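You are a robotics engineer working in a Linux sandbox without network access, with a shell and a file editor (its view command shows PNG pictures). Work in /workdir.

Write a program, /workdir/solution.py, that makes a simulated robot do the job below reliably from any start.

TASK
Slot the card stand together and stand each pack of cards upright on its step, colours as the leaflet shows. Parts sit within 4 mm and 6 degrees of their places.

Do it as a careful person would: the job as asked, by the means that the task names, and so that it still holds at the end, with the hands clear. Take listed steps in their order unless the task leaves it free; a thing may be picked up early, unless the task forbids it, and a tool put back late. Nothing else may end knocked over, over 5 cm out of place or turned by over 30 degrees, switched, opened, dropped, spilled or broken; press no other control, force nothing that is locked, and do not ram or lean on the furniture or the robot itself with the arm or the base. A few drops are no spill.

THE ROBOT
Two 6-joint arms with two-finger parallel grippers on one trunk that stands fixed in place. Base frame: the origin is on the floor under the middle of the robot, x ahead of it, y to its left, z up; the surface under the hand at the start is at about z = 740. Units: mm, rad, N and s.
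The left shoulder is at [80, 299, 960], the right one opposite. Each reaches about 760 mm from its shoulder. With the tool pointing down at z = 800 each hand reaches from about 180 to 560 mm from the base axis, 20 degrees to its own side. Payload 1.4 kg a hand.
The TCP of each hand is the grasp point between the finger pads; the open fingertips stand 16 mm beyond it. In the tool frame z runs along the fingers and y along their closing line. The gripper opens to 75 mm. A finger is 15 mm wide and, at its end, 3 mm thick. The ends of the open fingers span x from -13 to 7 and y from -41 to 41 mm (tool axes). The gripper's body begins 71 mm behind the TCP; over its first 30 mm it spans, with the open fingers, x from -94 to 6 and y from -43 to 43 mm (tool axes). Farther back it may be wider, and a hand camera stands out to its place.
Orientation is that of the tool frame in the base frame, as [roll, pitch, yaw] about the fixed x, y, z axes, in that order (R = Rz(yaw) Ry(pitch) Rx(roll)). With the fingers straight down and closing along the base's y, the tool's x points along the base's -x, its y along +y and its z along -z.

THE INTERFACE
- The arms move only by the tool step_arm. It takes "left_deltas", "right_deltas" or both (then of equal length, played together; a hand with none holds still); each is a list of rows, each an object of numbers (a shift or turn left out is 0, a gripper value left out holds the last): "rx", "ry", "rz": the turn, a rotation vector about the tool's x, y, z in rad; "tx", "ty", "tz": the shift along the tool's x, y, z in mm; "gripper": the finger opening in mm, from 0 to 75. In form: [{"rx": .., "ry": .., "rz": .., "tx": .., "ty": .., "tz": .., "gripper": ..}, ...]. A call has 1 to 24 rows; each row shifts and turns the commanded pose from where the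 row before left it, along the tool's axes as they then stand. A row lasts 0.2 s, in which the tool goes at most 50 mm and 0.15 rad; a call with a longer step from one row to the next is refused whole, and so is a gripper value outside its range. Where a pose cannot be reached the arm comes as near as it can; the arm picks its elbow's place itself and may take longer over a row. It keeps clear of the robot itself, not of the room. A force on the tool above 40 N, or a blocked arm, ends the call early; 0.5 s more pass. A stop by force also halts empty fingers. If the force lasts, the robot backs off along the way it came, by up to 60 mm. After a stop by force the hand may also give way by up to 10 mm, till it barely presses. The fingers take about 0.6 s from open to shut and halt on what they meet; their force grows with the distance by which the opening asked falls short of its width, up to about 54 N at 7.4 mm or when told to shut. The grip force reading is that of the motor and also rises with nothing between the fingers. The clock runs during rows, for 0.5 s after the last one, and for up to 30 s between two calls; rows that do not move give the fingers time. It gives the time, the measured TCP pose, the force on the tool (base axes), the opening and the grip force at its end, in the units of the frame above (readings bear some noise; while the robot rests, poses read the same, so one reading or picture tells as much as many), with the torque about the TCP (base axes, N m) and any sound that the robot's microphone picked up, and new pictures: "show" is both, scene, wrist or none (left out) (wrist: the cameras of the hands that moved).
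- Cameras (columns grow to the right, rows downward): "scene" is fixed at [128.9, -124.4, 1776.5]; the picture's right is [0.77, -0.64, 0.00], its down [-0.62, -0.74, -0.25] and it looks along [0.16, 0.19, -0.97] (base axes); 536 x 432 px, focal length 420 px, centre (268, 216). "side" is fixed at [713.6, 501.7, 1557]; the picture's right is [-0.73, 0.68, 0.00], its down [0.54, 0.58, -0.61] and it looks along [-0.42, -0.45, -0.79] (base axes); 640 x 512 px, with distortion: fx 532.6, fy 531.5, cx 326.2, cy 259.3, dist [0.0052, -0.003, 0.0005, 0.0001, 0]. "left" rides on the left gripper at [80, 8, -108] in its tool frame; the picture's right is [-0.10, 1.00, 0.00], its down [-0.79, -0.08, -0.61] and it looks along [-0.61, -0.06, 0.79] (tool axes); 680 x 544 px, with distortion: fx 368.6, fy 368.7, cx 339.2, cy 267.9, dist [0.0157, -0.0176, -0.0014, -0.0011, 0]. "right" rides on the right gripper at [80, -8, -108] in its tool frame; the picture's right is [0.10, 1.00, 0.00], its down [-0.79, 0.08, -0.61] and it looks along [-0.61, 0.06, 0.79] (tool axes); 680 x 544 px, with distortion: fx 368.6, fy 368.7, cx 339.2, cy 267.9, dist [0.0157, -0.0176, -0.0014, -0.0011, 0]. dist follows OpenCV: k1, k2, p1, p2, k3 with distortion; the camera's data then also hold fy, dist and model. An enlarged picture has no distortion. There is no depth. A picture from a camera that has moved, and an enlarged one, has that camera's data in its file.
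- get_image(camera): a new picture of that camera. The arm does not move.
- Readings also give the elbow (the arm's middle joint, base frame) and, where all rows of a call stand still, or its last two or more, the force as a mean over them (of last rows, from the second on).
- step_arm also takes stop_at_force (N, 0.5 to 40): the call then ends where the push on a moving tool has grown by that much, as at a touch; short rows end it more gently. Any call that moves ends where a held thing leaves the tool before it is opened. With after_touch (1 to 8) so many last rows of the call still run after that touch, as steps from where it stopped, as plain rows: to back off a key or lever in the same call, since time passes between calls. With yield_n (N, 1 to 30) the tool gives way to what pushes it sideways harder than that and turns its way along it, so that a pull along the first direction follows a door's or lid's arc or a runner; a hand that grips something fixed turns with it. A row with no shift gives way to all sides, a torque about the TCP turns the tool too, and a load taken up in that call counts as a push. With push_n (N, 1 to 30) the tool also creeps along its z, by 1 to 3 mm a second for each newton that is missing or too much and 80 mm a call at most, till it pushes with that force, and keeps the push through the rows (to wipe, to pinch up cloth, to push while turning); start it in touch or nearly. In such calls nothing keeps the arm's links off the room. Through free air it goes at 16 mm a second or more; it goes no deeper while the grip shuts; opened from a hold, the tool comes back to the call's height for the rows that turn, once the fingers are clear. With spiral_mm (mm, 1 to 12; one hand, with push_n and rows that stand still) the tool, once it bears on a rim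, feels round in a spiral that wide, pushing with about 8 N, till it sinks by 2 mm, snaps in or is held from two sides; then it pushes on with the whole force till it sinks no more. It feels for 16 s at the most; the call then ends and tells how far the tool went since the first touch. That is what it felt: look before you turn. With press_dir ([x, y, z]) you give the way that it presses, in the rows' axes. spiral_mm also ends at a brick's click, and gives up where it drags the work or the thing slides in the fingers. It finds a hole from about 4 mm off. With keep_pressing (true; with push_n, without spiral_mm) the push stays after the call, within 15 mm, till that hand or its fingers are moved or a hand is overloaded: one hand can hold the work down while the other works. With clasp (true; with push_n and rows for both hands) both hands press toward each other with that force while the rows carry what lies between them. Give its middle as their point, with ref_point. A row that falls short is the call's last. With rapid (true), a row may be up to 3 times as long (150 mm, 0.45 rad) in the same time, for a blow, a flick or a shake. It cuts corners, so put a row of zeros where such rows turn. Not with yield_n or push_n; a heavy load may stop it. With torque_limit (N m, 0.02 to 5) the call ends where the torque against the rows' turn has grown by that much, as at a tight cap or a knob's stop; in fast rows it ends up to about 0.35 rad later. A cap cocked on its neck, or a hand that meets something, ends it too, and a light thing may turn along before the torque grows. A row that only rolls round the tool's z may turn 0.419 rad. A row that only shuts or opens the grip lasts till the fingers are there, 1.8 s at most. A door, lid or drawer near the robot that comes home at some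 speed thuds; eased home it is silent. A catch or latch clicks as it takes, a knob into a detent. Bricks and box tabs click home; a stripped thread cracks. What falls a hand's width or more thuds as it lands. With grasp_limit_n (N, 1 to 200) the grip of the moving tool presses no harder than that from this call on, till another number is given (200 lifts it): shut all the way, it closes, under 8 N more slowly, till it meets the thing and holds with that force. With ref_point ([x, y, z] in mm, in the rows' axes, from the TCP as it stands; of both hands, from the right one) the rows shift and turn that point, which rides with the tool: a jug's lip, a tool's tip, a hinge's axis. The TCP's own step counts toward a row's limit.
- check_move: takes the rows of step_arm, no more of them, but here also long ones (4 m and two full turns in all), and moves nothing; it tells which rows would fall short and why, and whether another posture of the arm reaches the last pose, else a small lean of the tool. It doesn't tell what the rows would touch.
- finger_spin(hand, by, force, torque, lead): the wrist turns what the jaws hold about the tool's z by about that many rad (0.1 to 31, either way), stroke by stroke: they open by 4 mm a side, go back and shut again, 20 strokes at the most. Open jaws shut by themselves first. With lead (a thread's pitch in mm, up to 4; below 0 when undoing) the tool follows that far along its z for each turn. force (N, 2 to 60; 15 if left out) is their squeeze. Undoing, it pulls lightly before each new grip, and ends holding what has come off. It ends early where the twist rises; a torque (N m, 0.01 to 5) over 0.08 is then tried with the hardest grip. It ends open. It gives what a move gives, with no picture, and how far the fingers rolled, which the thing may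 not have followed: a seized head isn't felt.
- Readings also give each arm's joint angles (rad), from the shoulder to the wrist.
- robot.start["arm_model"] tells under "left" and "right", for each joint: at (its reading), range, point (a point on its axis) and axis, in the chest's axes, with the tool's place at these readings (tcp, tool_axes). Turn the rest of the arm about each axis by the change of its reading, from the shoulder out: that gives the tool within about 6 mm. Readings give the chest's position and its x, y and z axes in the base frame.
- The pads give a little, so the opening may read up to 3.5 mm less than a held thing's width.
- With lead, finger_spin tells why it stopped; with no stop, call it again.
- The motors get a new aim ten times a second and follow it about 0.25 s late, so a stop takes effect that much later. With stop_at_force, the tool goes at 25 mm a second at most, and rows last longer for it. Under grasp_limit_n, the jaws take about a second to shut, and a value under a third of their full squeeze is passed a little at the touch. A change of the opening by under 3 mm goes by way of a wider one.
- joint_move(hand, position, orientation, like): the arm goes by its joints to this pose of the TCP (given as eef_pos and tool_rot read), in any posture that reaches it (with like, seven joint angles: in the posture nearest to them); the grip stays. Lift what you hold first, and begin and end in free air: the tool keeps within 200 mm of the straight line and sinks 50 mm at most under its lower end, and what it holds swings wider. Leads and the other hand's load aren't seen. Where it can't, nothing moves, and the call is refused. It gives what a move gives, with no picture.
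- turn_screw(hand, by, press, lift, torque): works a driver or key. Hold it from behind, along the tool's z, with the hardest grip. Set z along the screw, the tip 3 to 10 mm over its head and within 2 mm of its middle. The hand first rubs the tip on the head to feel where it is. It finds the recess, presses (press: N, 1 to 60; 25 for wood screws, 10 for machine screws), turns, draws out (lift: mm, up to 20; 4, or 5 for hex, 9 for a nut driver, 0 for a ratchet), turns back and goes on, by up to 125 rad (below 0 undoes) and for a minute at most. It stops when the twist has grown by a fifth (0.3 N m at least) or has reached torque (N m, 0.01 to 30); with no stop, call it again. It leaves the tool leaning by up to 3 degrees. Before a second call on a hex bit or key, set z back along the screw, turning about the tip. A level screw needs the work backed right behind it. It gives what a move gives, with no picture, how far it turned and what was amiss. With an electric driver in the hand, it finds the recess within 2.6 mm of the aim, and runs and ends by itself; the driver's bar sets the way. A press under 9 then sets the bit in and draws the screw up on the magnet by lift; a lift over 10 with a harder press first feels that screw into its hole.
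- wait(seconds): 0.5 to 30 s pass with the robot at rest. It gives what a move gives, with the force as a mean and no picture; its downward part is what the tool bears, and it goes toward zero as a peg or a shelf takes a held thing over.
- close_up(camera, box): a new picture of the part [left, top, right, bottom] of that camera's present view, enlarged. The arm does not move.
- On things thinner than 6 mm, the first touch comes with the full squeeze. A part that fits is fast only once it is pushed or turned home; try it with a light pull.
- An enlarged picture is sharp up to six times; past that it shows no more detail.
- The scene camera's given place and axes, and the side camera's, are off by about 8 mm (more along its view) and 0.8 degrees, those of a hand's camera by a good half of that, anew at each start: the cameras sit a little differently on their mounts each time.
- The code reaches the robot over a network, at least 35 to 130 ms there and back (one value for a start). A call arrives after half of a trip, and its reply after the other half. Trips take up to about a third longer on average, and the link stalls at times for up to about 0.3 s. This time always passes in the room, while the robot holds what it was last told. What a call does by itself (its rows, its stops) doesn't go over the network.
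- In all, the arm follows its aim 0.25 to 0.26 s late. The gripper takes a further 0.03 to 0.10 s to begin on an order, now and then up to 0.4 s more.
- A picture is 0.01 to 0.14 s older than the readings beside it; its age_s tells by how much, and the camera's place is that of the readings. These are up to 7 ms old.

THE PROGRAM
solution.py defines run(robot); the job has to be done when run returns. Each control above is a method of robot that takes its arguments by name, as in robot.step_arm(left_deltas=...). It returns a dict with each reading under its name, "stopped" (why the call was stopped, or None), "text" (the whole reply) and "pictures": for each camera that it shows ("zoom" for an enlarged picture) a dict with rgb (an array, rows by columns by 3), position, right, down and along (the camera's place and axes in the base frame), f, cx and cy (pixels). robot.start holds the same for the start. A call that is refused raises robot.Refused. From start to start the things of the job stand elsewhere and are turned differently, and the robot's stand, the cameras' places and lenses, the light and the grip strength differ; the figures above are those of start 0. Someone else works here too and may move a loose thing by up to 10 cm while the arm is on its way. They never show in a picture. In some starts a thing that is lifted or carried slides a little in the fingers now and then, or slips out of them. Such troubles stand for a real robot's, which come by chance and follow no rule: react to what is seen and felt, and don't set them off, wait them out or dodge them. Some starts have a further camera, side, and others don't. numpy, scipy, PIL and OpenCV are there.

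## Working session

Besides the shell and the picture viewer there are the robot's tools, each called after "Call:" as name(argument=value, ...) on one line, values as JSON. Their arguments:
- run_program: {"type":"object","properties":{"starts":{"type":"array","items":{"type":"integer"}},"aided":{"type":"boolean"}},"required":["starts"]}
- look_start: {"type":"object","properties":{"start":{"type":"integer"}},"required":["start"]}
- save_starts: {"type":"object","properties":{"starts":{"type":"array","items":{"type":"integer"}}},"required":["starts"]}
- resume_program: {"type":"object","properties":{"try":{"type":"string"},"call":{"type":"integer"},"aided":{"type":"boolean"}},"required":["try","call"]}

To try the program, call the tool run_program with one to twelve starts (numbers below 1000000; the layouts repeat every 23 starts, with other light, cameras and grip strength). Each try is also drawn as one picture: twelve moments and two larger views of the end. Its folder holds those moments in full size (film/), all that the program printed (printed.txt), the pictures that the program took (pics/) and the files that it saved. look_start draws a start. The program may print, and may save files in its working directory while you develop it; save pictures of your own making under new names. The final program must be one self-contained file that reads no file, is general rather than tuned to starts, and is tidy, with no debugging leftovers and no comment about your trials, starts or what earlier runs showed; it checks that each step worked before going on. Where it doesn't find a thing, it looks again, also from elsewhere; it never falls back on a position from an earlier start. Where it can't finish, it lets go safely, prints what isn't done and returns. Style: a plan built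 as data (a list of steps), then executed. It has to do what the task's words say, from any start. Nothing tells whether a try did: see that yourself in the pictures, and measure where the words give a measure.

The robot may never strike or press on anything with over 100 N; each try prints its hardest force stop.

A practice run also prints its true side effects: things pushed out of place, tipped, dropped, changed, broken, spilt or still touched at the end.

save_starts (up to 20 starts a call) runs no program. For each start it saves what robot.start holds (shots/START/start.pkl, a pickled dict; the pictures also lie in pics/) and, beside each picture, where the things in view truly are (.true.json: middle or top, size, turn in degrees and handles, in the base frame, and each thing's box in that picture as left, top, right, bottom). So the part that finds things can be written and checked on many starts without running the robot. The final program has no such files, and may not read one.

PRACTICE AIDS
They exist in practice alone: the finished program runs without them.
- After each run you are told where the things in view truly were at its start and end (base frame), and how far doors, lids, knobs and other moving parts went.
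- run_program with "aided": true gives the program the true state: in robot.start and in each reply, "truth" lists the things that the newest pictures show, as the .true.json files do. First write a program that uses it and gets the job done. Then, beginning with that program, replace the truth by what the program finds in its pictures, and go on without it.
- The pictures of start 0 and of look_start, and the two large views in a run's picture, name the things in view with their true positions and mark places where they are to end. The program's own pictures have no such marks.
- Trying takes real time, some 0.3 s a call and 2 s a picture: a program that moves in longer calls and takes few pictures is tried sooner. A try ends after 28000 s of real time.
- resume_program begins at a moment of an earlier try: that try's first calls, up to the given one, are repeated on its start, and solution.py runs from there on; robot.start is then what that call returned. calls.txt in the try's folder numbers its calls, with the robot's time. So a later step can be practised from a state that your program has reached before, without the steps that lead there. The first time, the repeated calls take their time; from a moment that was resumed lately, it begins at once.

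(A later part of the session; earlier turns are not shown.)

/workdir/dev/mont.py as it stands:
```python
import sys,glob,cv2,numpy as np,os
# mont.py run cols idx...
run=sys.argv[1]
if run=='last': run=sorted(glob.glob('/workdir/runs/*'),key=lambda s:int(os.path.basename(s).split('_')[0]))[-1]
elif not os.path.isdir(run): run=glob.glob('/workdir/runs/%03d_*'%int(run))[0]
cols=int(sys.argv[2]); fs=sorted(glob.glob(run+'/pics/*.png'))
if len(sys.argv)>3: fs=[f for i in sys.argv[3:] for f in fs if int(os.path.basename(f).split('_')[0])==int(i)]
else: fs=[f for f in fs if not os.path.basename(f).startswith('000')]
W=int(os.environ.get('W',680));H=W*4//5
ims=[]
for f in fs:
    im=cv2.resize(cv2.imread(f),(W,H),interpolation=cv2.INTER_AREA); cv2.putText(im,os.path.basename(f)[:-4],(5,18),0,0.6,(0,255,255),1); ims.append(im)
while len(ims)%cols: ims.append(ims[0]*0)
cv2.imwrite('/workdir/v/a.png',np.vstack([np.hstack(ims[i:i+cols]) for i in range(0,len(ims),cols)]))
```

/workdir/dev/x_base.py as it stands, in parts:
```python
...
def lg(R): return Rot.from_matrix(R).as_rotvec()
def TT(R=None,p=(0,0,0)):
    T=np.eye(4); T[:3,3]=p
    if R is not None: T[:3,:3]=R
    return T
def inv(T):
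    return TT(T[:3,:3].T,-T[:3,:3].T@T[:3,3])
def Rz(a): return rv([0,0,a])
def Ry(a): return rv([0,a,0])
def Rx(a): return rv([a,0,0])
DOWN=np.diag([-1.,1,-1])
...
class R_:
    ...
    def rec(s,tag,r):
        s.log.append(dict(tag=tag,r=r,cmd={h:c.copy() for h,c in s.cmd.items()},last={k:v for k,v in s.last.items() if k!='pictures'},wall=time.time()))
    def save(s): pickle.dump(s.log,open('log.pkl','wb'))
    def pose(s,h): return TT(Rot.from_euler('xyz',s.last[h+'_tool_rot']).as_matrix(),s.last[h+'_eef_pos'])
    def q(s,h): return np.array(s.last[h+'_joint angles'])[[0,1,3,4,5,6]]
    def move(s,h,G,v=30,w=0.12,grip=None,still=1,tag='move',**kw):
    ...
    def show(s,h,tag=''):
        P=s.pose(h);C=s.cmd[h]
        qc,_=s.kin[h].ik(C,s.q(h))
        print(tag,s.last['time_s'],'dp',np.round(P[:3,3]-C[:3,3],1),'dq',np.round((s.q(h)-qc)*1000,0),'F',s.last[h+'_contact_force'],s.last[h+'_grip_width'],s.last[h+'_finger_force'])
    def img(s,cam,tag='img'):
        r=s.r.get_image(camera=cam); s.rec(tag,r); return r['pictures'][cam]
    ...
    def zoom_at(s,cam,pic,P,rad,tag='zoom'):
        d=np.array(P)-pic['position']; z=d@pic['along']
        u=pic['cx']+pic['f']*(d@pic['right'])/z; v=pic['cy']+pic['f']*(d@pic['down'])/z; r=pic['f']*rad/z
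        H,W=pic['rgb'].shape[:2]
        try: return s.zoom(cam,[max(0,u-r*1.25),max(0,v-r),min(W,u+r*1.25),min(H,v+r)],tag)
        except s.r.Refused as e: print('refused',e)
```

```bash
cd /workdir; cat >> dev/x_base.py <<'E'
SIDE={'left':1,'right':-1}
LO=np.array([-2.5,-1.5,0.45,-1.536,-1.536,-2.059]);HI=np.array([2.5,2.0,3.0,1.536,1.536,2.059])
def fk(h,q):
    T=TT(Rz(q[0]),[60,300*SIDE[h],960])@TT(Ry(q[1]),[20,0,0])@TT(Ry(q[2]),[0,0,264])@TT(Ry(q[3]),[-60,0,245])@TT(Rx(q[4])@Rz(q[5]),[0,0,74])@TT(None,[44,0,166.3])
    return T
def ik(h,T):
    R=T[:3,:3]; W=T[:3,3]-R@[44,0,166.3]-[60,300*SIDE[h],960]
    a=np.arctan2(W[1],W[0]); M=Rz(-a)@R
    t=-np.arcsin(np.clip(M[1,2],-1,1)); p=np.arctan2(M[0,2],M[2,2])%(2*np.pi); r=np.arctan2(M[1,0],M[1,1])
    u=np.hypot(W[0],W[1])-20-74*np.sin(p); v=W[2]-74*np.cos(p); L2=np.hypot(60,245)
    e=np.arccos(np.clip((u*u+v*v-264**2-L2**2)/(2*264*L2),-1,1))
    q2=np.arctan2(u,v)-np.arctan2(L2*np.sin(e),264+L2*np.cos(e)); q3=e+np.arctan2(60,245)
    return np.array([a,q2,q3,p-q2-q3,t,r])
def margin(q): return min((q-LO).min(),(HI-q).min())
def lookpose(h,eye,tgt):
    best=None
    d=np.array(tgt,float)-eye; d/=np.linalg.norm(d)
    for roll in np.arange(-180,180,10)*D:
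        y=np.cross([0,0,1],d); y/=np.linalg.norm(y); R=np.c_[np.cross(y,d),y,d]@Rz(roll)@Ry(18*D)
        T=TT(R,eye-R@[80,8*SIDE[h],-108]); m=min(margin(ik(h,T)),0.3)-0.02*abs(roll)
        if best is None or m>best[0]: best=(m,T)
    print('look margin',best[0])
    return best[1]
def jmove(s,h,q1,grip=None,still=1,v=35,w=0.12,tag='jmove',**kw):
    q0=ik(h,s.cmd[h]); n=1
    while True:
        Ts=[fk(h,q0+(q1-q0)*t) for t in np.linspace(0,1,n+1)]
        ds=[inv(a)@b for a,b in zip(Ts,Ts[1:])]
        if max(np.linalg.norm(d[:3,3]) for d in ds)<v and max(np.linalg.norm(lg(d[:3,:3])) for d in ds)<w: break
        n+=1
    rows=[dict(zip(('tx','ty','tz','rx','ry','rz'),map(float,np.r_[d[:3,3],lg(d[:3,:3])]))) for d in ds+[np.eye(4)]*still]
    if grip is not None:
        for r in rows: r['gripper']=grip
    for i in range(0,len(rows),24):
        s.last=s.r.step_arm(**{h+'_deltas':rows[i:i+24]},**kw)
        if s.last['stopped'] or 'reach' in s.last['text']: print('STOP',s.last['stopped'],[l for l in s.last['text'].split('\n') if 'reach' in l])
    s.cmd[h]=Ts[-1]; s.rec(tag,s.last)
R_.jmove=jmove
def settle(s,h,G,n=2,**kw):
    s.move(h,G,**kw)
    for i in range(n):
        s.jmove(h,ik(h,s.cmd[h])+ik(h,G)-ik(h,s.pose(h)))
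    print('settle',np.round(s.pose(h)[:3,3]-G[:3,3],1))
R_.settle=settle
E
cat > dev/x3.py <<'E'
def run(robot):
    R=R_(robot); h='left'
    R.move('right',TT(DOWN,[280,-150,1000]))
    R.move(h,TT(DOWN,[415,393,975]),grip=40)
    R.settle(h,TT(DOWN,[440,393,860]),v=15)
    R.move(h,R.cmd[h],grip=0,still=3); C0=R.cmd[h].copy()
    G=R.cmd[h].copy(); G[2,3]+=100; R.move(h,G,v=10)
    G=TT(Ry(-15*D)@DOWN,[420,200,1000]); R.move(h,G,v=15); R.show(h,'show')
    P=R.pose(h)
    def pt(x,z): return (P@[x,0,z,1])[:3]
    c=pt(40,22)
    for eye in ([0,-300,30],[-150,-260,120]):
        R.jmove('right',ik('right',lookpose('right',c+eye,c)),grip=75)
        pr=R.img('right'); R.zoom_at('right',pr,c,115)
        R.zoom_at('right',pr,pt(10,-25),55);R.zoom_at('right',pr,pt(75,70),55);R.zoom_at('right',pr,pt(20,80),55)
    for cam in('scene','side'):
        R.zoom_at(cam,robot.start['pictures'][cam],c,110)
    R.save()
E
cat dev/x_base.py dev/x3.py > solution.py
```

```text
(no output)
```

Call:
run_program(starts=[11], aided=true)

```text
start 11: the program ran to its end; ended at 24 s after 22 calls; force stops 0; side effects: stand cheek a is still touched; picture: runs/007_start11/film.png
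truly, at the start (base frame, mm): card stand base middle [401.0, 36.0, 749.0], turned -101.0 degrees; stepped cheek middle [400.0, 393.0, 838.0], turned -90.0 degrees; stepped cheek middle [404.0, -319.0, 838.0], turned -81.0 degrees; teal name slat middle [300.0, 275.0, 790.0], turned -90.0 degrees; plain slat middle [340.0, 275.0, 790.0], turned -90.0 degrees; plain slat middle [380.0, 275.0, 790.0], turned -90.0 degrees; plain slat middle [420.0, 275.0, 790.0], turned -90.0 degrees; plain slat middle [460.0, 275.0, 790.0], turned -90.0 degrees; plain slat middle [500.0, 275.0, 790.0], turned -90.0 degrees; yellow notecard pack middle [385.0, -204.0, 793.0], turned -81.0 degrees; pink notecard pack middle [482.0, -188.0, 793.0], turned -81.0 degrees; green notecard pack middle [289.0, -220.0, 793.0], turned -81.0 degrees; purple notecard pack middle [337.0, -212.0, 793.0], turned -81.0 degrees; blue notecard pack middle [434.0, -196.0, 793.0], turned -81.0 degrees; card pack tray middle [391.0, -240.0, 756.0], turned -81.0 degrees; slat tray middle [400.0, 305.0, 756.0], turned -90.0 degrees
truly, at the end (base frame, mm): card stand base middle [401.0, 36.0, 749.0], turned -101.0 degrees; stepped cheek middle [381.0, 197.0, 963.0], turned -89.0 degrees; stepped cheek middle [404.0, -319.0, 838.0], turned -81.0 degrees; teal name slat middle [300.0, 275.0, 790.0], turned -90.0 degrees; plain slat middle [340.0, 275.0, 790.0], turned -90.0 degrees; plain slat middle [380.0, 275.0, 790.0], turned -90.0 degrees; plain slat middle [420.0, 275.0, 790.0], turned -90.0 degrees; plain slat middle [460.0, 275.0, 790.0], turned -90.0 degrees; plain slat middle [500.0, 275.0, 790.0], turned -90.0 degrees; yellow notecard pack middle [385.0, -204.0, 793.0], turned -81.0 degrees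; pink notecard pack middle [482.0, -188.0, 793.0], turned -81.0 degrees; green notecard pack middle [289.0, -220.0, 793.0], turned -81.0 degrees; purple notecard pack middle [337.0, -212.0, 793.0], turned -81.0 degrees; blue notecard pack middle [434.0, -196.0, 793.0], turned -81.0 degrees; slat tray middle [400.0, 305.0, 756.0], turned -90.0 degrees; card stand leaflet middle [706.0, 124.0, 873.0], turned -89.0 degrees
settle [ 1.8 -0.4  3.4]
show 16.1 dp [-1.8  1.  -8.9] dq [ -7.  27.  -2.  11. -17. -14.] F [1.2, -0.2, -1.4] 5.5 59.6
look margin 0.3
look margin 0.3
```

```bash
cd /workdir; W=500 python3 dev/mont.py last 4
```

```text
(no output)
```

View /workdir/v/a.png

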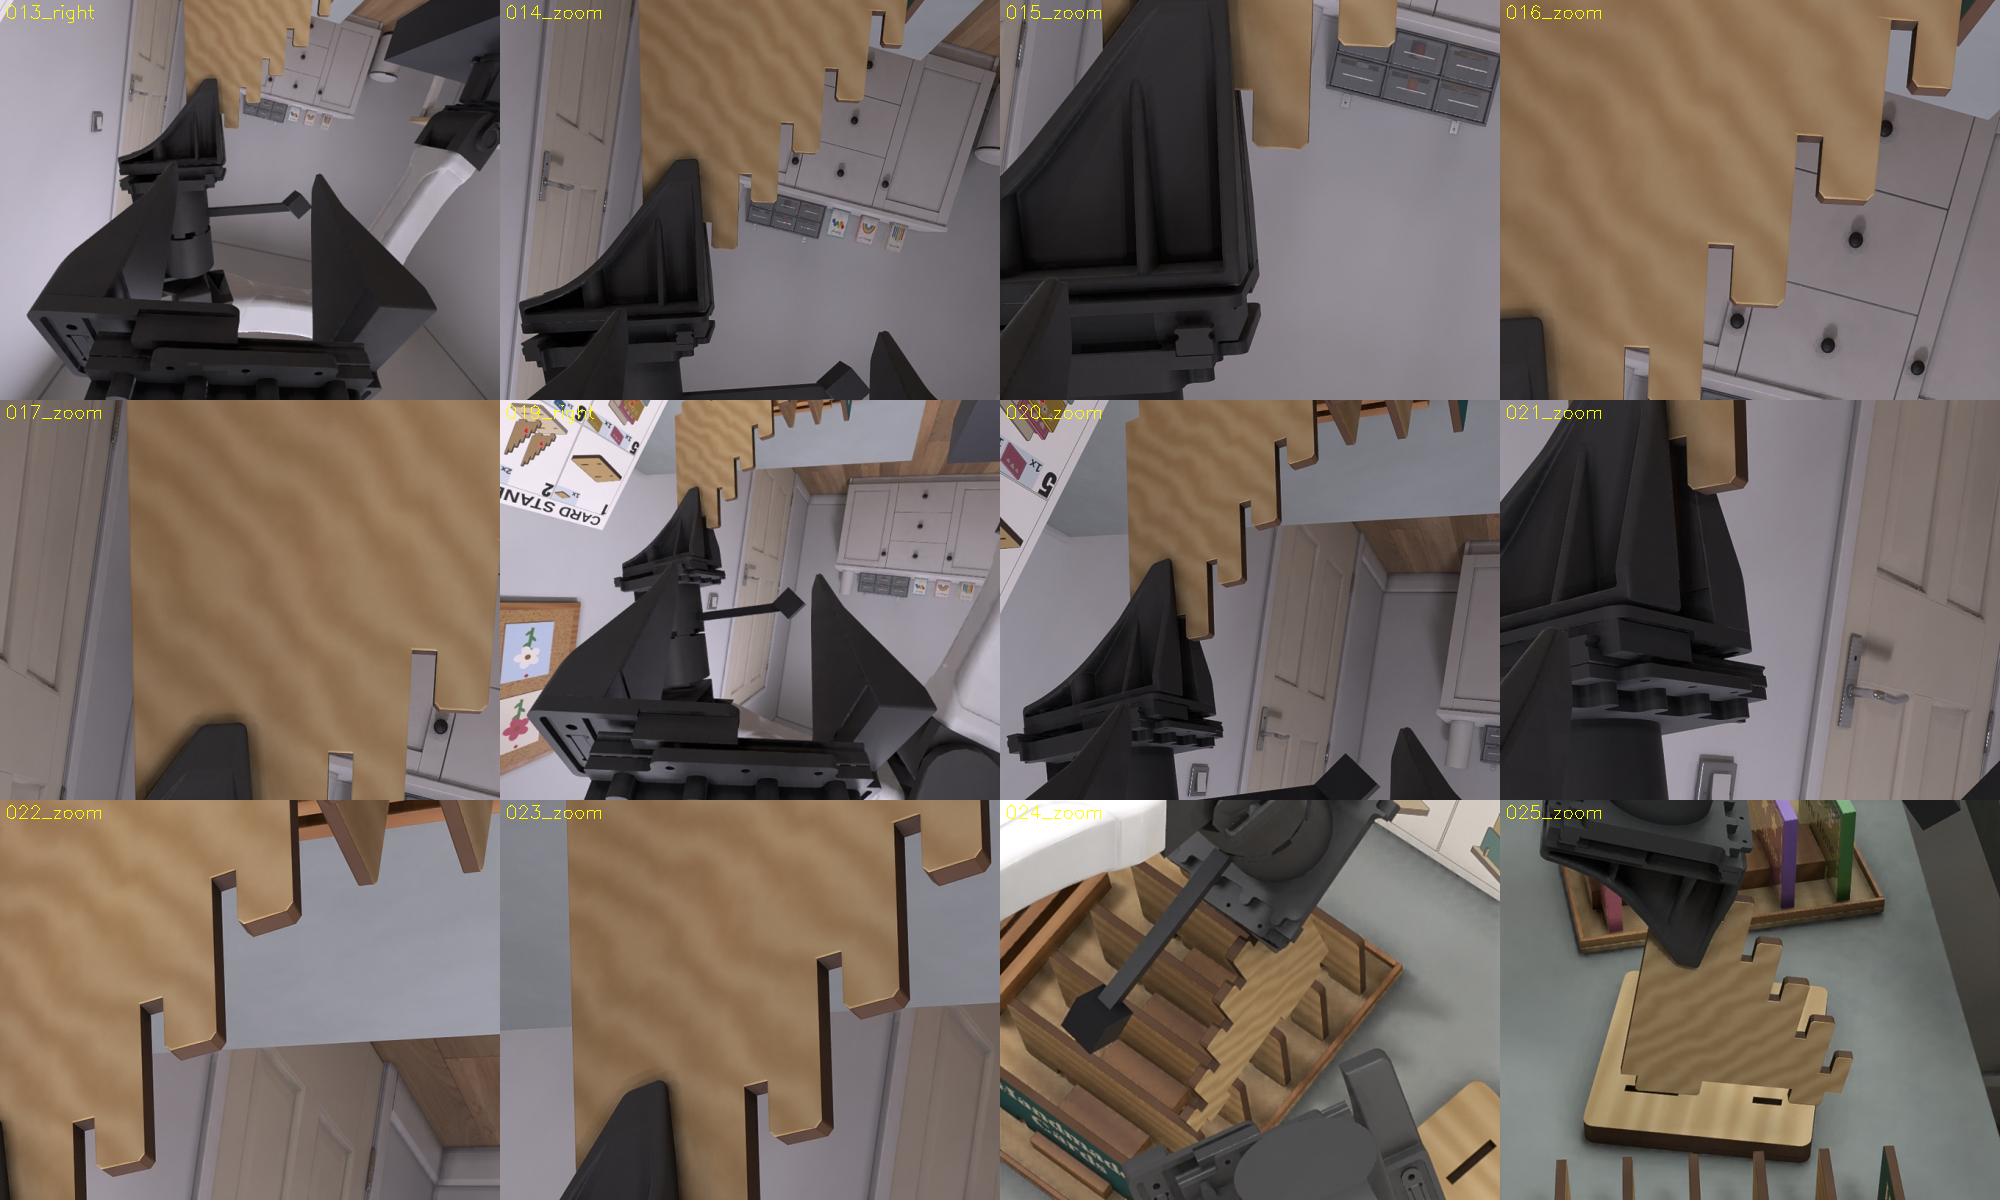

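```bash
cd /workdir; cat > dev/x3.py <<'E'
def run(robot):
    R=R_(robot); h='left'
    mode=int(os.getcwd().split('start')[-1])//23
    R.move('right',TT(DOWN,[280,-150,1000]))
    def look(hh,eye,c,zs):
        R.jmove(hh,ik(hh,lookpose(hh,np.array(c)+eye,c)),grip=75)
        pr=R.img(hh)
        for p,r in zs: R.zoom_at(hh,pr,p,r)
    if mode==0:
        R.move(h,TT(DOWN,[415,393,975]),grip=40)
        R.settle(h,TT(DOWN,[450,393,890]),v=15)
        R.move(h,R.cmd[h],grip=0,still=3)
        G=R.cmd[h].copy(); G[2,3]+=60; R.move(h,G,v=10)
        G=TT(Ry(-15*D)@DOWN,[420,393,1040]); R.move(h,G,v=15)
        G=TT(Ry(-15*D)@DOWN,[420,200,1040]); R.move(h,G,v=15); R.show(h,'show')
        P=R.pose(h)
        def pt(x,z): return (P@[x,0,z,1])[:3]
        c=pt(50,95)
        for eye in ([0,-300,30],[-150,-260,60]):
            look('right',eye,c,[(pt(50,70),105),(pt(90,125),45),(pt(15,130),45)])
    if mode==1:
        A=Rz(-90*D)@DOWN
        R.move(h,TT(A,[300,275,900]),grip=35)
        R.settle(h,TT(A,[300,275,865]),v=15); R.img(h)
        R.settle(h,TT(A,[300,275,815]),v=15)
        R.move(h,R.cmd[h],grip=0,still=3); R.img(h)
        G=R.cmd[h].copy(); G[2,3]+=130; R.move(h,G,v=10)
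        G=TT(Ry(-15*D)@DOWN,[420,200,980]); R.move(h,G,v=15); R.show(h,'show'); R.img(h)
        P=R.pose(h)
        def pt(x,z): return (P@[x,0,z,1])[:3]
        c=pt(0,35)
        for eye in ([0,-300,30],[-150,-260,60]):
            look('right',eye,c,[(c,80),(pt(-50,55),35),(pt(50,55),35)])
    if mode==2:
        R.move(h,TT(DOWN,[280,400,1000]))
        c=np.array([401,36,759.])
        for eye in ([-100,-100,300],[-50,-250,240]):
            look('right',eye,c,[(c,100),(c+[35,-45,0],35)])
        look('right',[-100,-280,60],[404,393,880],[([404,393,880],70)])
        R.jmove('right',ik('right',TT(DOWN,[280,-150,1000])))
        look('left',[-50,330,90],[404,-319,880],[([404,-319,880],70)])
        R.jmove(h,ik(h,TT(DOWN,[280,400,1000])))
        h='right'
        A=Rz(-11*D)@DOWN
        p=c+Rz(-11*D)@[35,-68,0]
        R.jmove(h,ik(h,TT(A,p+[0,0,130])),grip=48)
        R.settle(h,TT(A,p+[0,0,25]),v=15); pr=R.img(h); R.zoom_at(h,pr,p,50)
        look('left',[-120,200,160],p,[(p,50)])
    R.save()
E
cat dev/x_base.py dev/x3.py > solution.py
```

```text
(no output)
```

Call:
run_program(starts=[11,34,57], aided=true)

```text
start 11: the program ran to its end; ended at 24 s after 19 calls; force stops 0; side effects: stand cheek a is still touched; picture: runs/008_start11/film.png
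truly, at the start (base frame, mm): card stand base middle [401.0, 36.0, 749.0], turned -101.0 degrees; stepped cheek middle [400.0, 393.0, 838.0], turned -90.0 degrees; stepped cheek middle [404.0, -319.0, 838.0], turned -81.0 degrees; teal name slat middle [300.0, 275.0, 790.0], turned -90.0 degrees; plain slat middle [340.0, 275.0, 790.0], turned -90.0 degrees; plain slat middle [380.0, 275.0, 790.0], turned -90.0 degrees; plain slat middle [420.0, 275.0, 790.0], turned -90.0 degrees; plain slat middle [460.0, 275.0, 790.0], turned -90.0 degrees; plain slat middle [500.0, 275.0, 790.0], turned -90.0 degrees; yellow notecard pack middle [385.0, -204.0, 793.0], turned -81.0 degrees; pink notecard pack middle [482.0, -188.0, 793.0], turned -81.0 degrees; green notecard pack middle [289.0, -220.0, 793.0], turned -81.0 degrees; purple notecard pack middle [337.0, -212.0, 793.0], turned -81.0 degrees; blue notecard pack middle [434.0, -196.0, 793.0], turned -81.0 degrees; card pack tray middle [391.0, -240.0, 756.0], turned -81.0 degrees; slat tray middle [400.0, 305.0, 756.0], turned -90.0 degrees
truly, at the end (base frame, mm): card stand base middle [401.0, 36.0, 749.0], turned -101.0 degrees; stepped cheek middle [383.0, 196.0, 986.0], turned -89.0 degrees; stepped cheek middle [404.0, -319.0, 838.0], turned -81.0 degrees; teal name slat middle [300.0, 275.0, 790.0], turned -90.0 degrees; plain slat middle [340.0, 275.0, 790.0], turned -90.0 degrees; plain slat middle [380.0, 275.0, 790.0], turned -90.0 degrees; plain slat middle [420.0, 275.0, 790.0], turned -90.0 degrees; plain slat middle [460.0, 275.0, 790.0], turned -90.0 degrees; plain slat middle [500.0, 275.0, 790.0], turned -90.0 degrees; yellow notecard pack middle [385.0, -204.0, 793.0], turned -81.0 degrees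; pink notecard pack middle [482.0, -188.0, 793.0], turned -81.0 degrees; green notecard pack middle [289.0, -220.0, 793.0], turned -81.0 degrees; purple notecard pack middle [337.0, -212.0, 793.0], turned -81.0 degrees; blue notecard pack middle [434.0, -196.0, 793.0], turned -81.0 degrees; slat tray middle [400.0, 305.0, 756.0], turned -90.0 degrees; card stand leaflet middle [706.0, 124.0, 873.0], turned -89.0 degrees
settle [ 0.2 -0.8 -2.7]
show 17.1 dp [-0.1  1.5  1.2] dq [ -7. -10.   9.  -7. -12.  -9.] F [-0.8, 1.0, -1.2] 5.3 59.9
look margin 0.3
look margin 0.3

start 34: the program ran to its end; ended at 30 s after 24 calls; force stops 0; side effects: stand slat a is still touched; picture: runs/008_start34/film.png
truly, at the start (base frame, mm): card stand base middle [401.0, 36.0, 749.0], turned -101.0 degrees; stepped cheek middle [400.0, 393.0, 838.0], turned -90.0 degrees; stepped cheek middle [404.0, -319.0, 838.0], turned -81.0 degrees; teal name slat middle [300.0, 275.0, 790.0], turned -90.0 degrees; plain slat middle [340.0, 275.0, 790.0], turned -90.0 degrees; plain slat middle [380.0, 275.0, 790.0], turned -90.0 degrees; plain slat middle [420.0, 275.0, 790.0], turned -90.0 degrees; plain slat middle [460.0, 275.0, 790.0], turned -90.0 degrees; plain slat middle [500.0, 275.0, 790.0], turned -90.0 degrees; yellow notecard pack middle [385.0, -204.0, 793.0], turned -81.0 degrees; pink notecard pack middle [482.0, -188.0, 793.0], turned -81.0 degrees; green notecard pack middle [289.0, -220.0, 793.0], turned -81.0 degrees; purple notecard pack middle [337.0, -212.0, 793.0], turned -81.0 degrees; blue notecard pack middle [434.0, -196.0, 793.0], turned -81.0 degrees; card pack tray middle [391.0, -240.0, 756.0], turned -81.0 degrees; slat tray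 middle [400.0, 305.0, 756.0], turned -90.0 degrees
truly, at the end (base frame, mm): card stand base middle [401.0, 36.0, 749.0], turned -101.0 degrees; stepped cheek middle [400.0, 393.0, 838.0], turned -90.0 degrees; stepped cheek middle [404.0, -319.0, 838.0], turned -81.0 degrees; teal name slat middle [419.0, 196.0, 960.0], turned 1.0 degrees; plain slat middle [340.0, 275.0, 790.0], turned -90.0 degrees; plain slat middle [380.0, 275.0, 790.0], turned -90.0 degrees; plain slat middle [420.0, 275.0, 790.0], turned -90.0 degrees; plain slat middle [460.0, 275.0, 790.0], turned -90.0 degrees; plain slat middle [500.0, 275.0, 790.0], turned -90.0 degrees; yellow notecard pack middle [385.0, -204.0, 793.0], turned -81.0 degrees; pink notecard pack middle [482.0, -188.0, 793.0], turned -81.0 degrees; green notecard pack middle [289.0, -220.0, 793.0], turned -81.0 degrees; purple notecard pack middle [337.0, -212.0, 793.0], turned -81.0 degrees; blue notecard pack middle [434.0, -196.0, 793.0], turned -81.0 degrees; slat tray middle [400.0, 305.0, 756.0], turned -90.0 degrees; card stand leaflet middle [706.0, 124.0, 873.0], turned -89.0 degrees
settle [-1.1 -0.2 -2. ]
settle [-2.2  0.2 -1.8]
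show 22.5 dp [-4.1  0.7 -0.6] dq [ -2. -14.  18.  -2. -10.  -5.] F [-1.0, 0.4, -1.7] 5.4 60.0
look margin 0.3
look margin 0.3

start 57: the program ran to its end; ended at 36 s after 27 calls; force stops 0; side effects: none; picture: runs/008_start57/film.png
truly, at the start (base frame, mm): card stand base middle [401.0, 36.0, 749.0], turned -101.0 degrees; stepped cheek middle [400.0, 393.0, 838.0], turned -90.0 degrees; stepped cheek middle [404.0, -319.0, 838.0], turned -81.0 degrees; teal name slat middle [300.0, 275.0, 790.0], turned -90.0 degrees; plain slat middle [340.0, 275.0, 790.0], turned -90.0 degrees; plain slat middle [380.0, 275.0, 790.0], turned -90.0 degrees; plain slat middle [420.0, 275.0, 790.0], turned -90.0 degrees; plain slat middle [460.0, 275.0, 790.0], turned -90.0 degrees; plain slat middle [500.0, 275.0, 790.0], turned -90.0 degrees; yellow notecard pack middle [385.0, -204.0, 793.0], turned -81.0 degrees; pink notecard pack middle [482.0, -188.0, 793.0], turned -81.0 degrees; green notecard pack middle [289.0, -220.0, 793.0], turned -81.0 degrees; purple notecard pack middle [337.0, -212.0, 793.0], turned -81.0 degrees; blue notecard pack middle [434.0, -196.0, 793.0], turned -81.0 degrees; card pack tray middle [391.0, -240.0, 756.0], turned -81.0 degrees; slat tray middle [400.0, 305.0, 756.0], turned -90.0 degrees
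truly, at the end (base frame, mm): card stand base middle [401.0, 36.0, 749.0], turned -101.0 degrees; stepped cheek middle [400.0, 393.0, 838.0], turned -90.0 degrees; stepped cheek middle [404.0, -319.0, 838.0], turned -81.0 degrees; teal name slat middle [300.0, 275.0, 790.0], turned -90.0 degrees; plain slat middle [340.0, 275.0, 790.0], turned -90.0 degrees; plain slat middle [380.0, 275.0, 790.0], turned -90.0 degrees; plain slat middle [420.0, 275.0, 790.0], turned -90.0 degrees; plain slat middle [460.0, 275.0, 790.0], turned -90.0 degrees; plain slat middle [500.0, 275.0, 790.0], turned -90.0 degrees; yellow notecard pack middle [385.0, -204.0, 793.0], turned -81.0 degrees; pink notecard pack middle [482.0, -188.0, 793.0], turned -81.0 degrees; green notecard pack middle [289.0, -220.0, 793.0], turned -81.0 degrees; purple notecard pack middle [337.0, -212.0, 793.0], turned -81.0 degrees; blue notecard pack middle [434.0, -196.0, 793.0], turned -81.0 degrees; card pack tray middle [391.0, -240.0, 756.0], turned -81.0 degrees; slat tray middle [400.0, 305.0, 756.0], turned -90.0 degrees
look margin 0.28603736598404533
look margin 0.3
look margin 0.3
look margin 0.3
settle [-1.4 -0.5 -3.4]
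look margin 0.3
```

```bash
cd /workdir; for r in 8 9 10; do W=330 python3 dev/mont.py $r 6; cp v/a.png v/m$r.png; done; python3 -c "
import cv2,numpy as np
cv2.imwrite('v/a.png',np.vstack([cv2.imread(f'v/m{r}.png') for r in (8,9,10)]))"
```

```text
Traceback (most recent call last):
  File "/workdir/dev/mont.py", line 5, in <module>
    elif not os.path.isdir(run): run=glob.glob('/workdir/runs/%03d_*'%int(run))[0]
                                     ~~~~~~~~~~~~~~~~~~~~~~~~~~~~~~~~~~~~~~~~~~^^^
IndexError: list index out of range
Traceback (most recent call last):
  File "/workdir/dev/mont.py", line 5, in <module>
    elif not os.path.isdir(run): run=glob.glob('/workdir/runs/%03d_*'%int(run))[0]
                                     ~~~~~~~~~~~~~~~~~~~~~~~~~~~~~~~~~~~~~~~~~~^^^
IndexError: list index out of range
```

View /workdir/v/a.png

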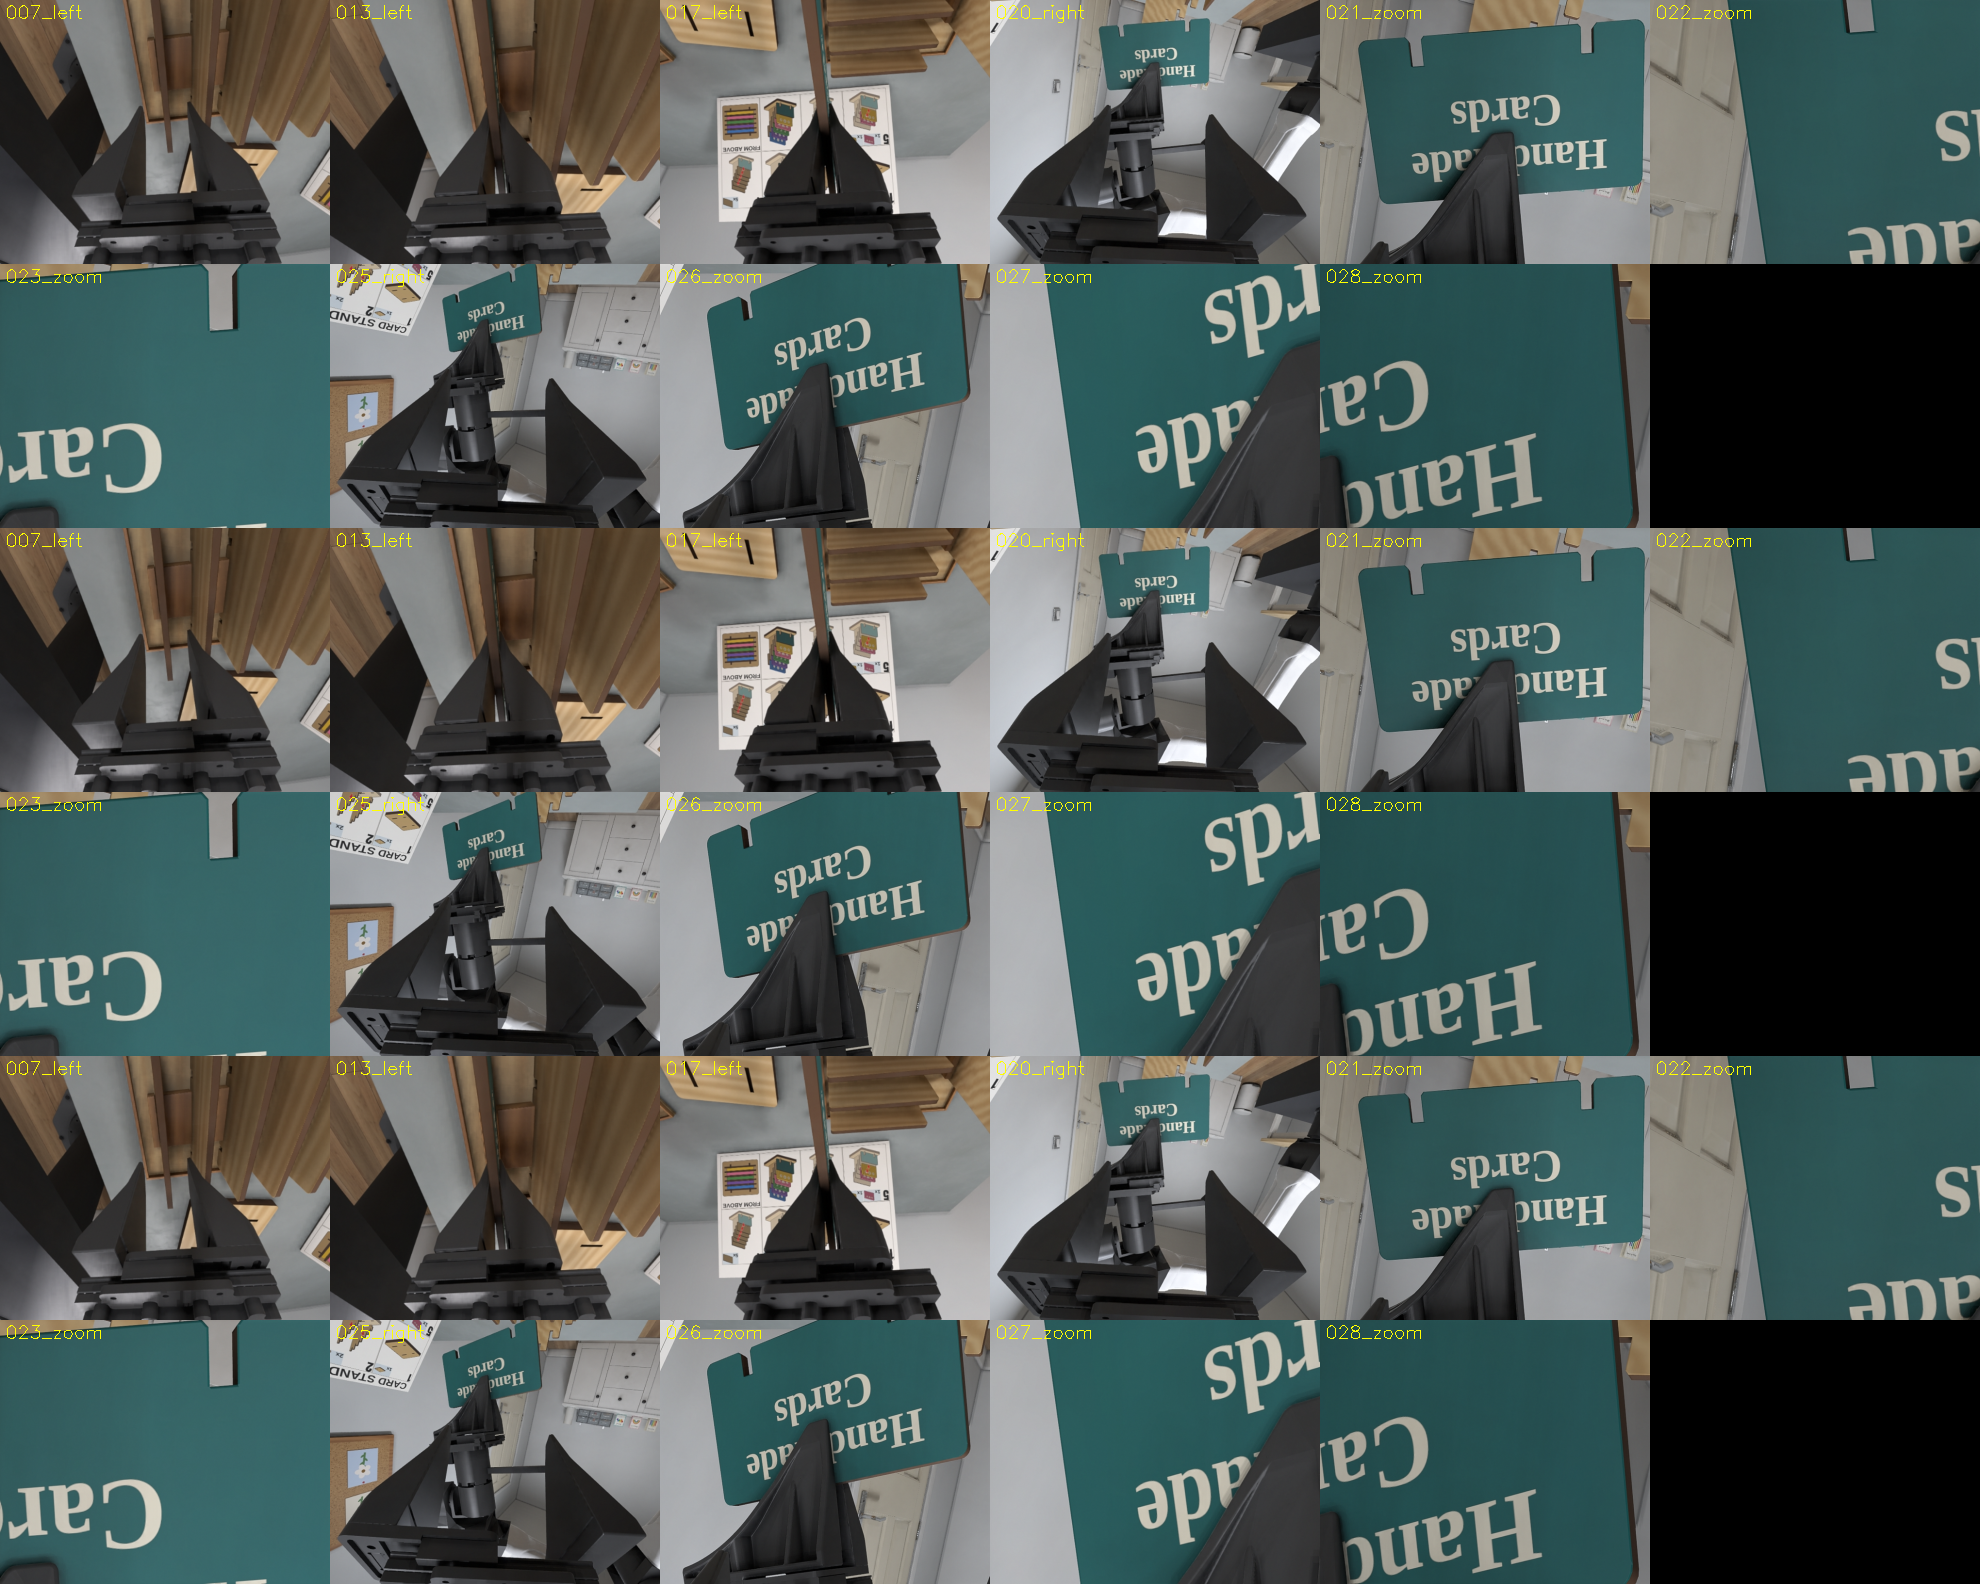

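```bash
cd /workdir; ls runs/008_start11/pics/*.png runs/008_start57/pics/*.png | xargs -n1 basename | tr '\n' ' '; W=500 python3 dev/mont.py runs/008_start11 4 16 17 18 21; cp v/a.png v/m1.png; W=500 python3 dev/mont.py runs/008_start57 4 7 8 15 20 27 28 30 31;  python3 -c "
import cv2,numpy as np
cv2.imwrite('v/a.png',np.vstack([cv2.imread(f'v/{r}.png') for r in ('m1','a')]))"
```

```text
000_left.png 000_right.png 000_scene.png 000_side.png 014_right.png 015_zoom.png 016_zoom.png 017_zoom.png 020_right.png 021_zoom.png 022_zoom.png 023_zoom.png 000_left.png 000_right.png 000_scene.png 000_side.png 005_right.png 006_zoom.png 007_zoom.png 009_right.png 010_zoom.png 011_zoom.png 014_right.png 015_zoom.png 019_left.png 020_zoom.png 028_right.png 029_zoom.png 031_left.png 032_zoom.png 
```

View /workdir/v/a.png

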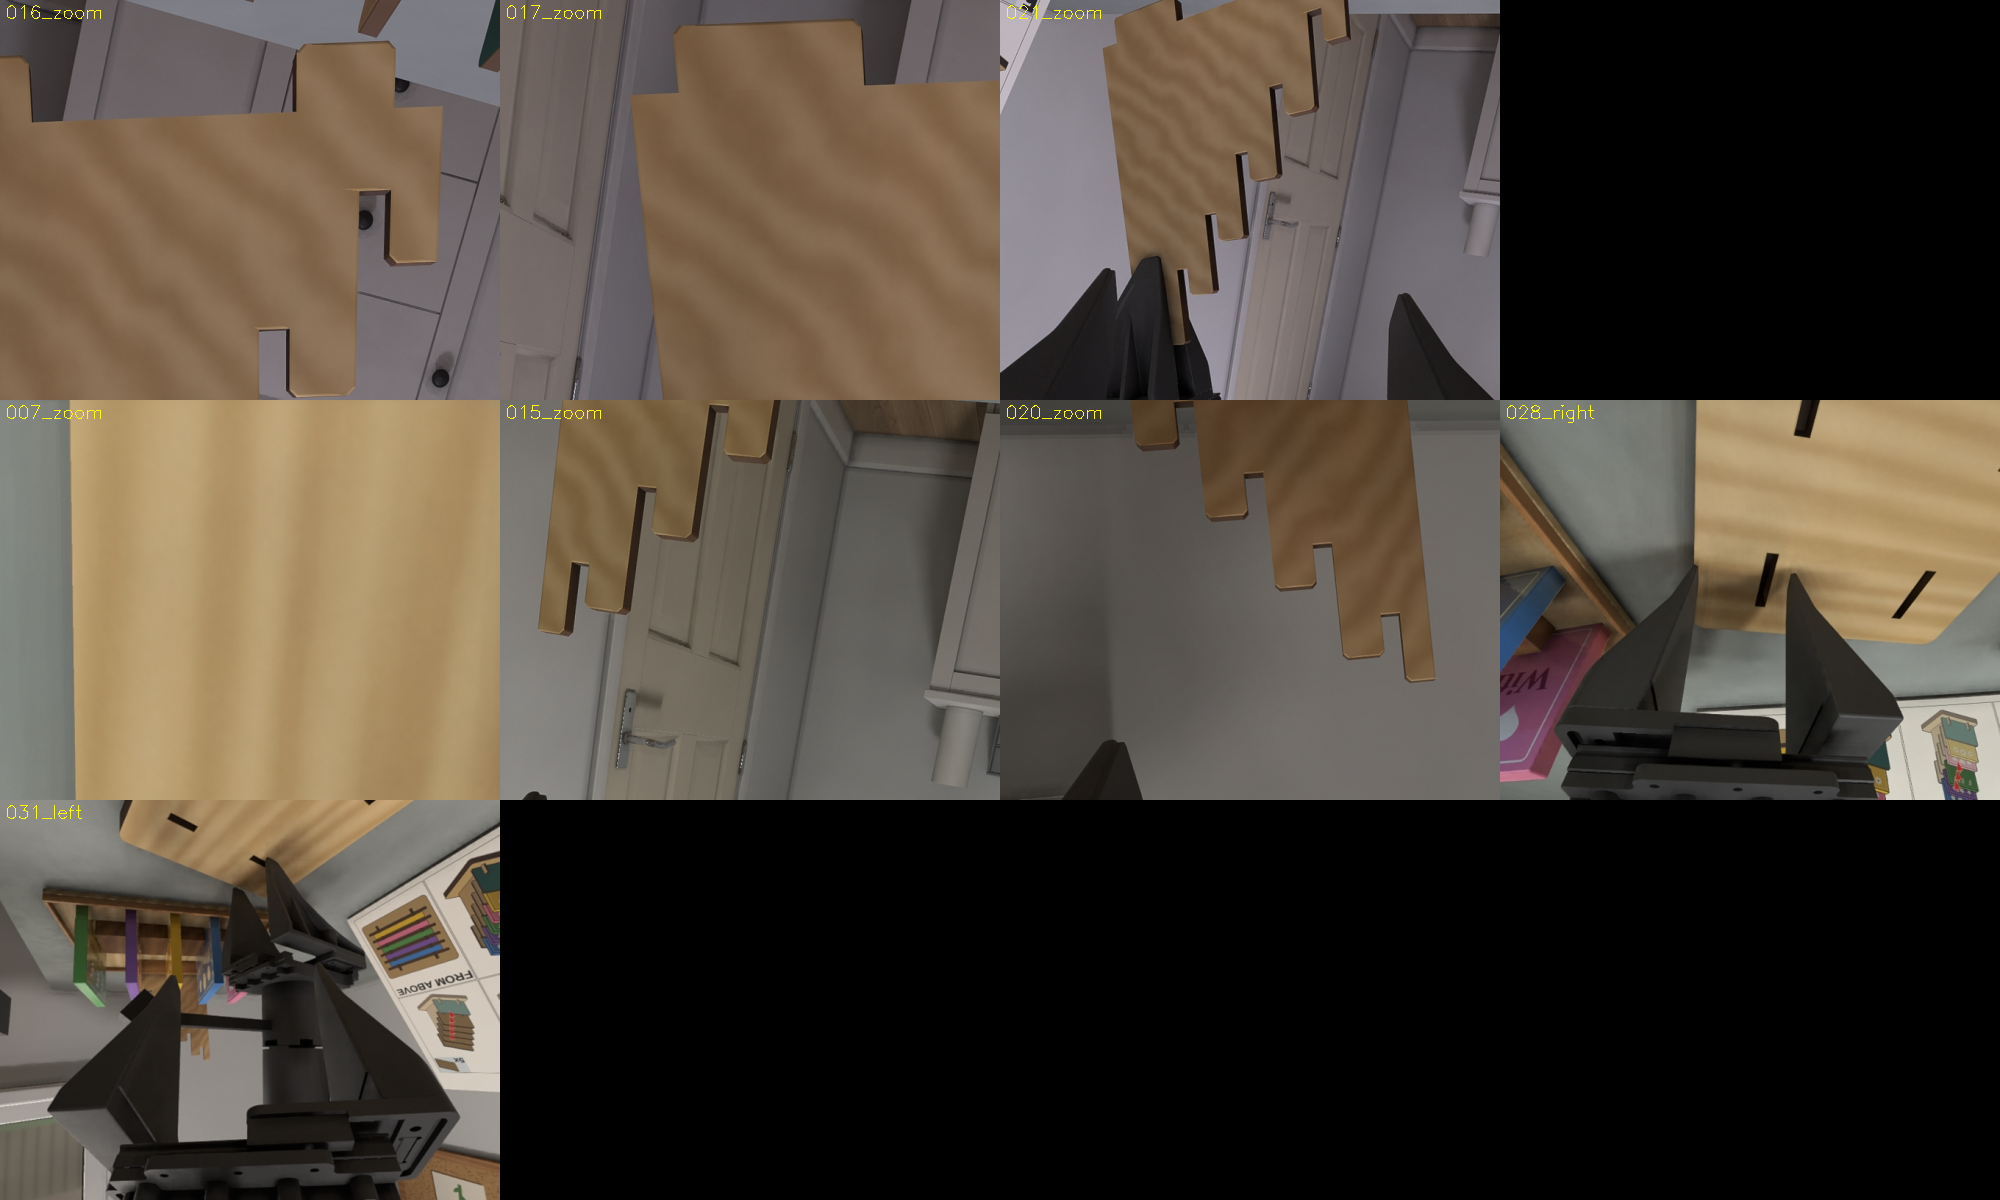

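```bash
cd /workdir; python3 -c "
import cv2,numpy as np
a=[cv2.imread(f'runs/008_start{s}/pics/{n:03d}_zoom.png') for s,n in ((11,15),(34,21),(57,6))]
cv2.imwrite('v/a.png',np.hstack(a))"; cat runs/008_start11/pics/015_zoom.json
```

```text
{"position": [394.4, -101.4, 971.4], "right": [-0.9953, -0.0269, -0.093], "down": [-0.0837, -0.245, 0.9659], "along": [-0.0488, 0.9691, 0.2417], "f": 754.6, "cx": 346.9, "cy": 491.1, "age_s": 0.048}
```

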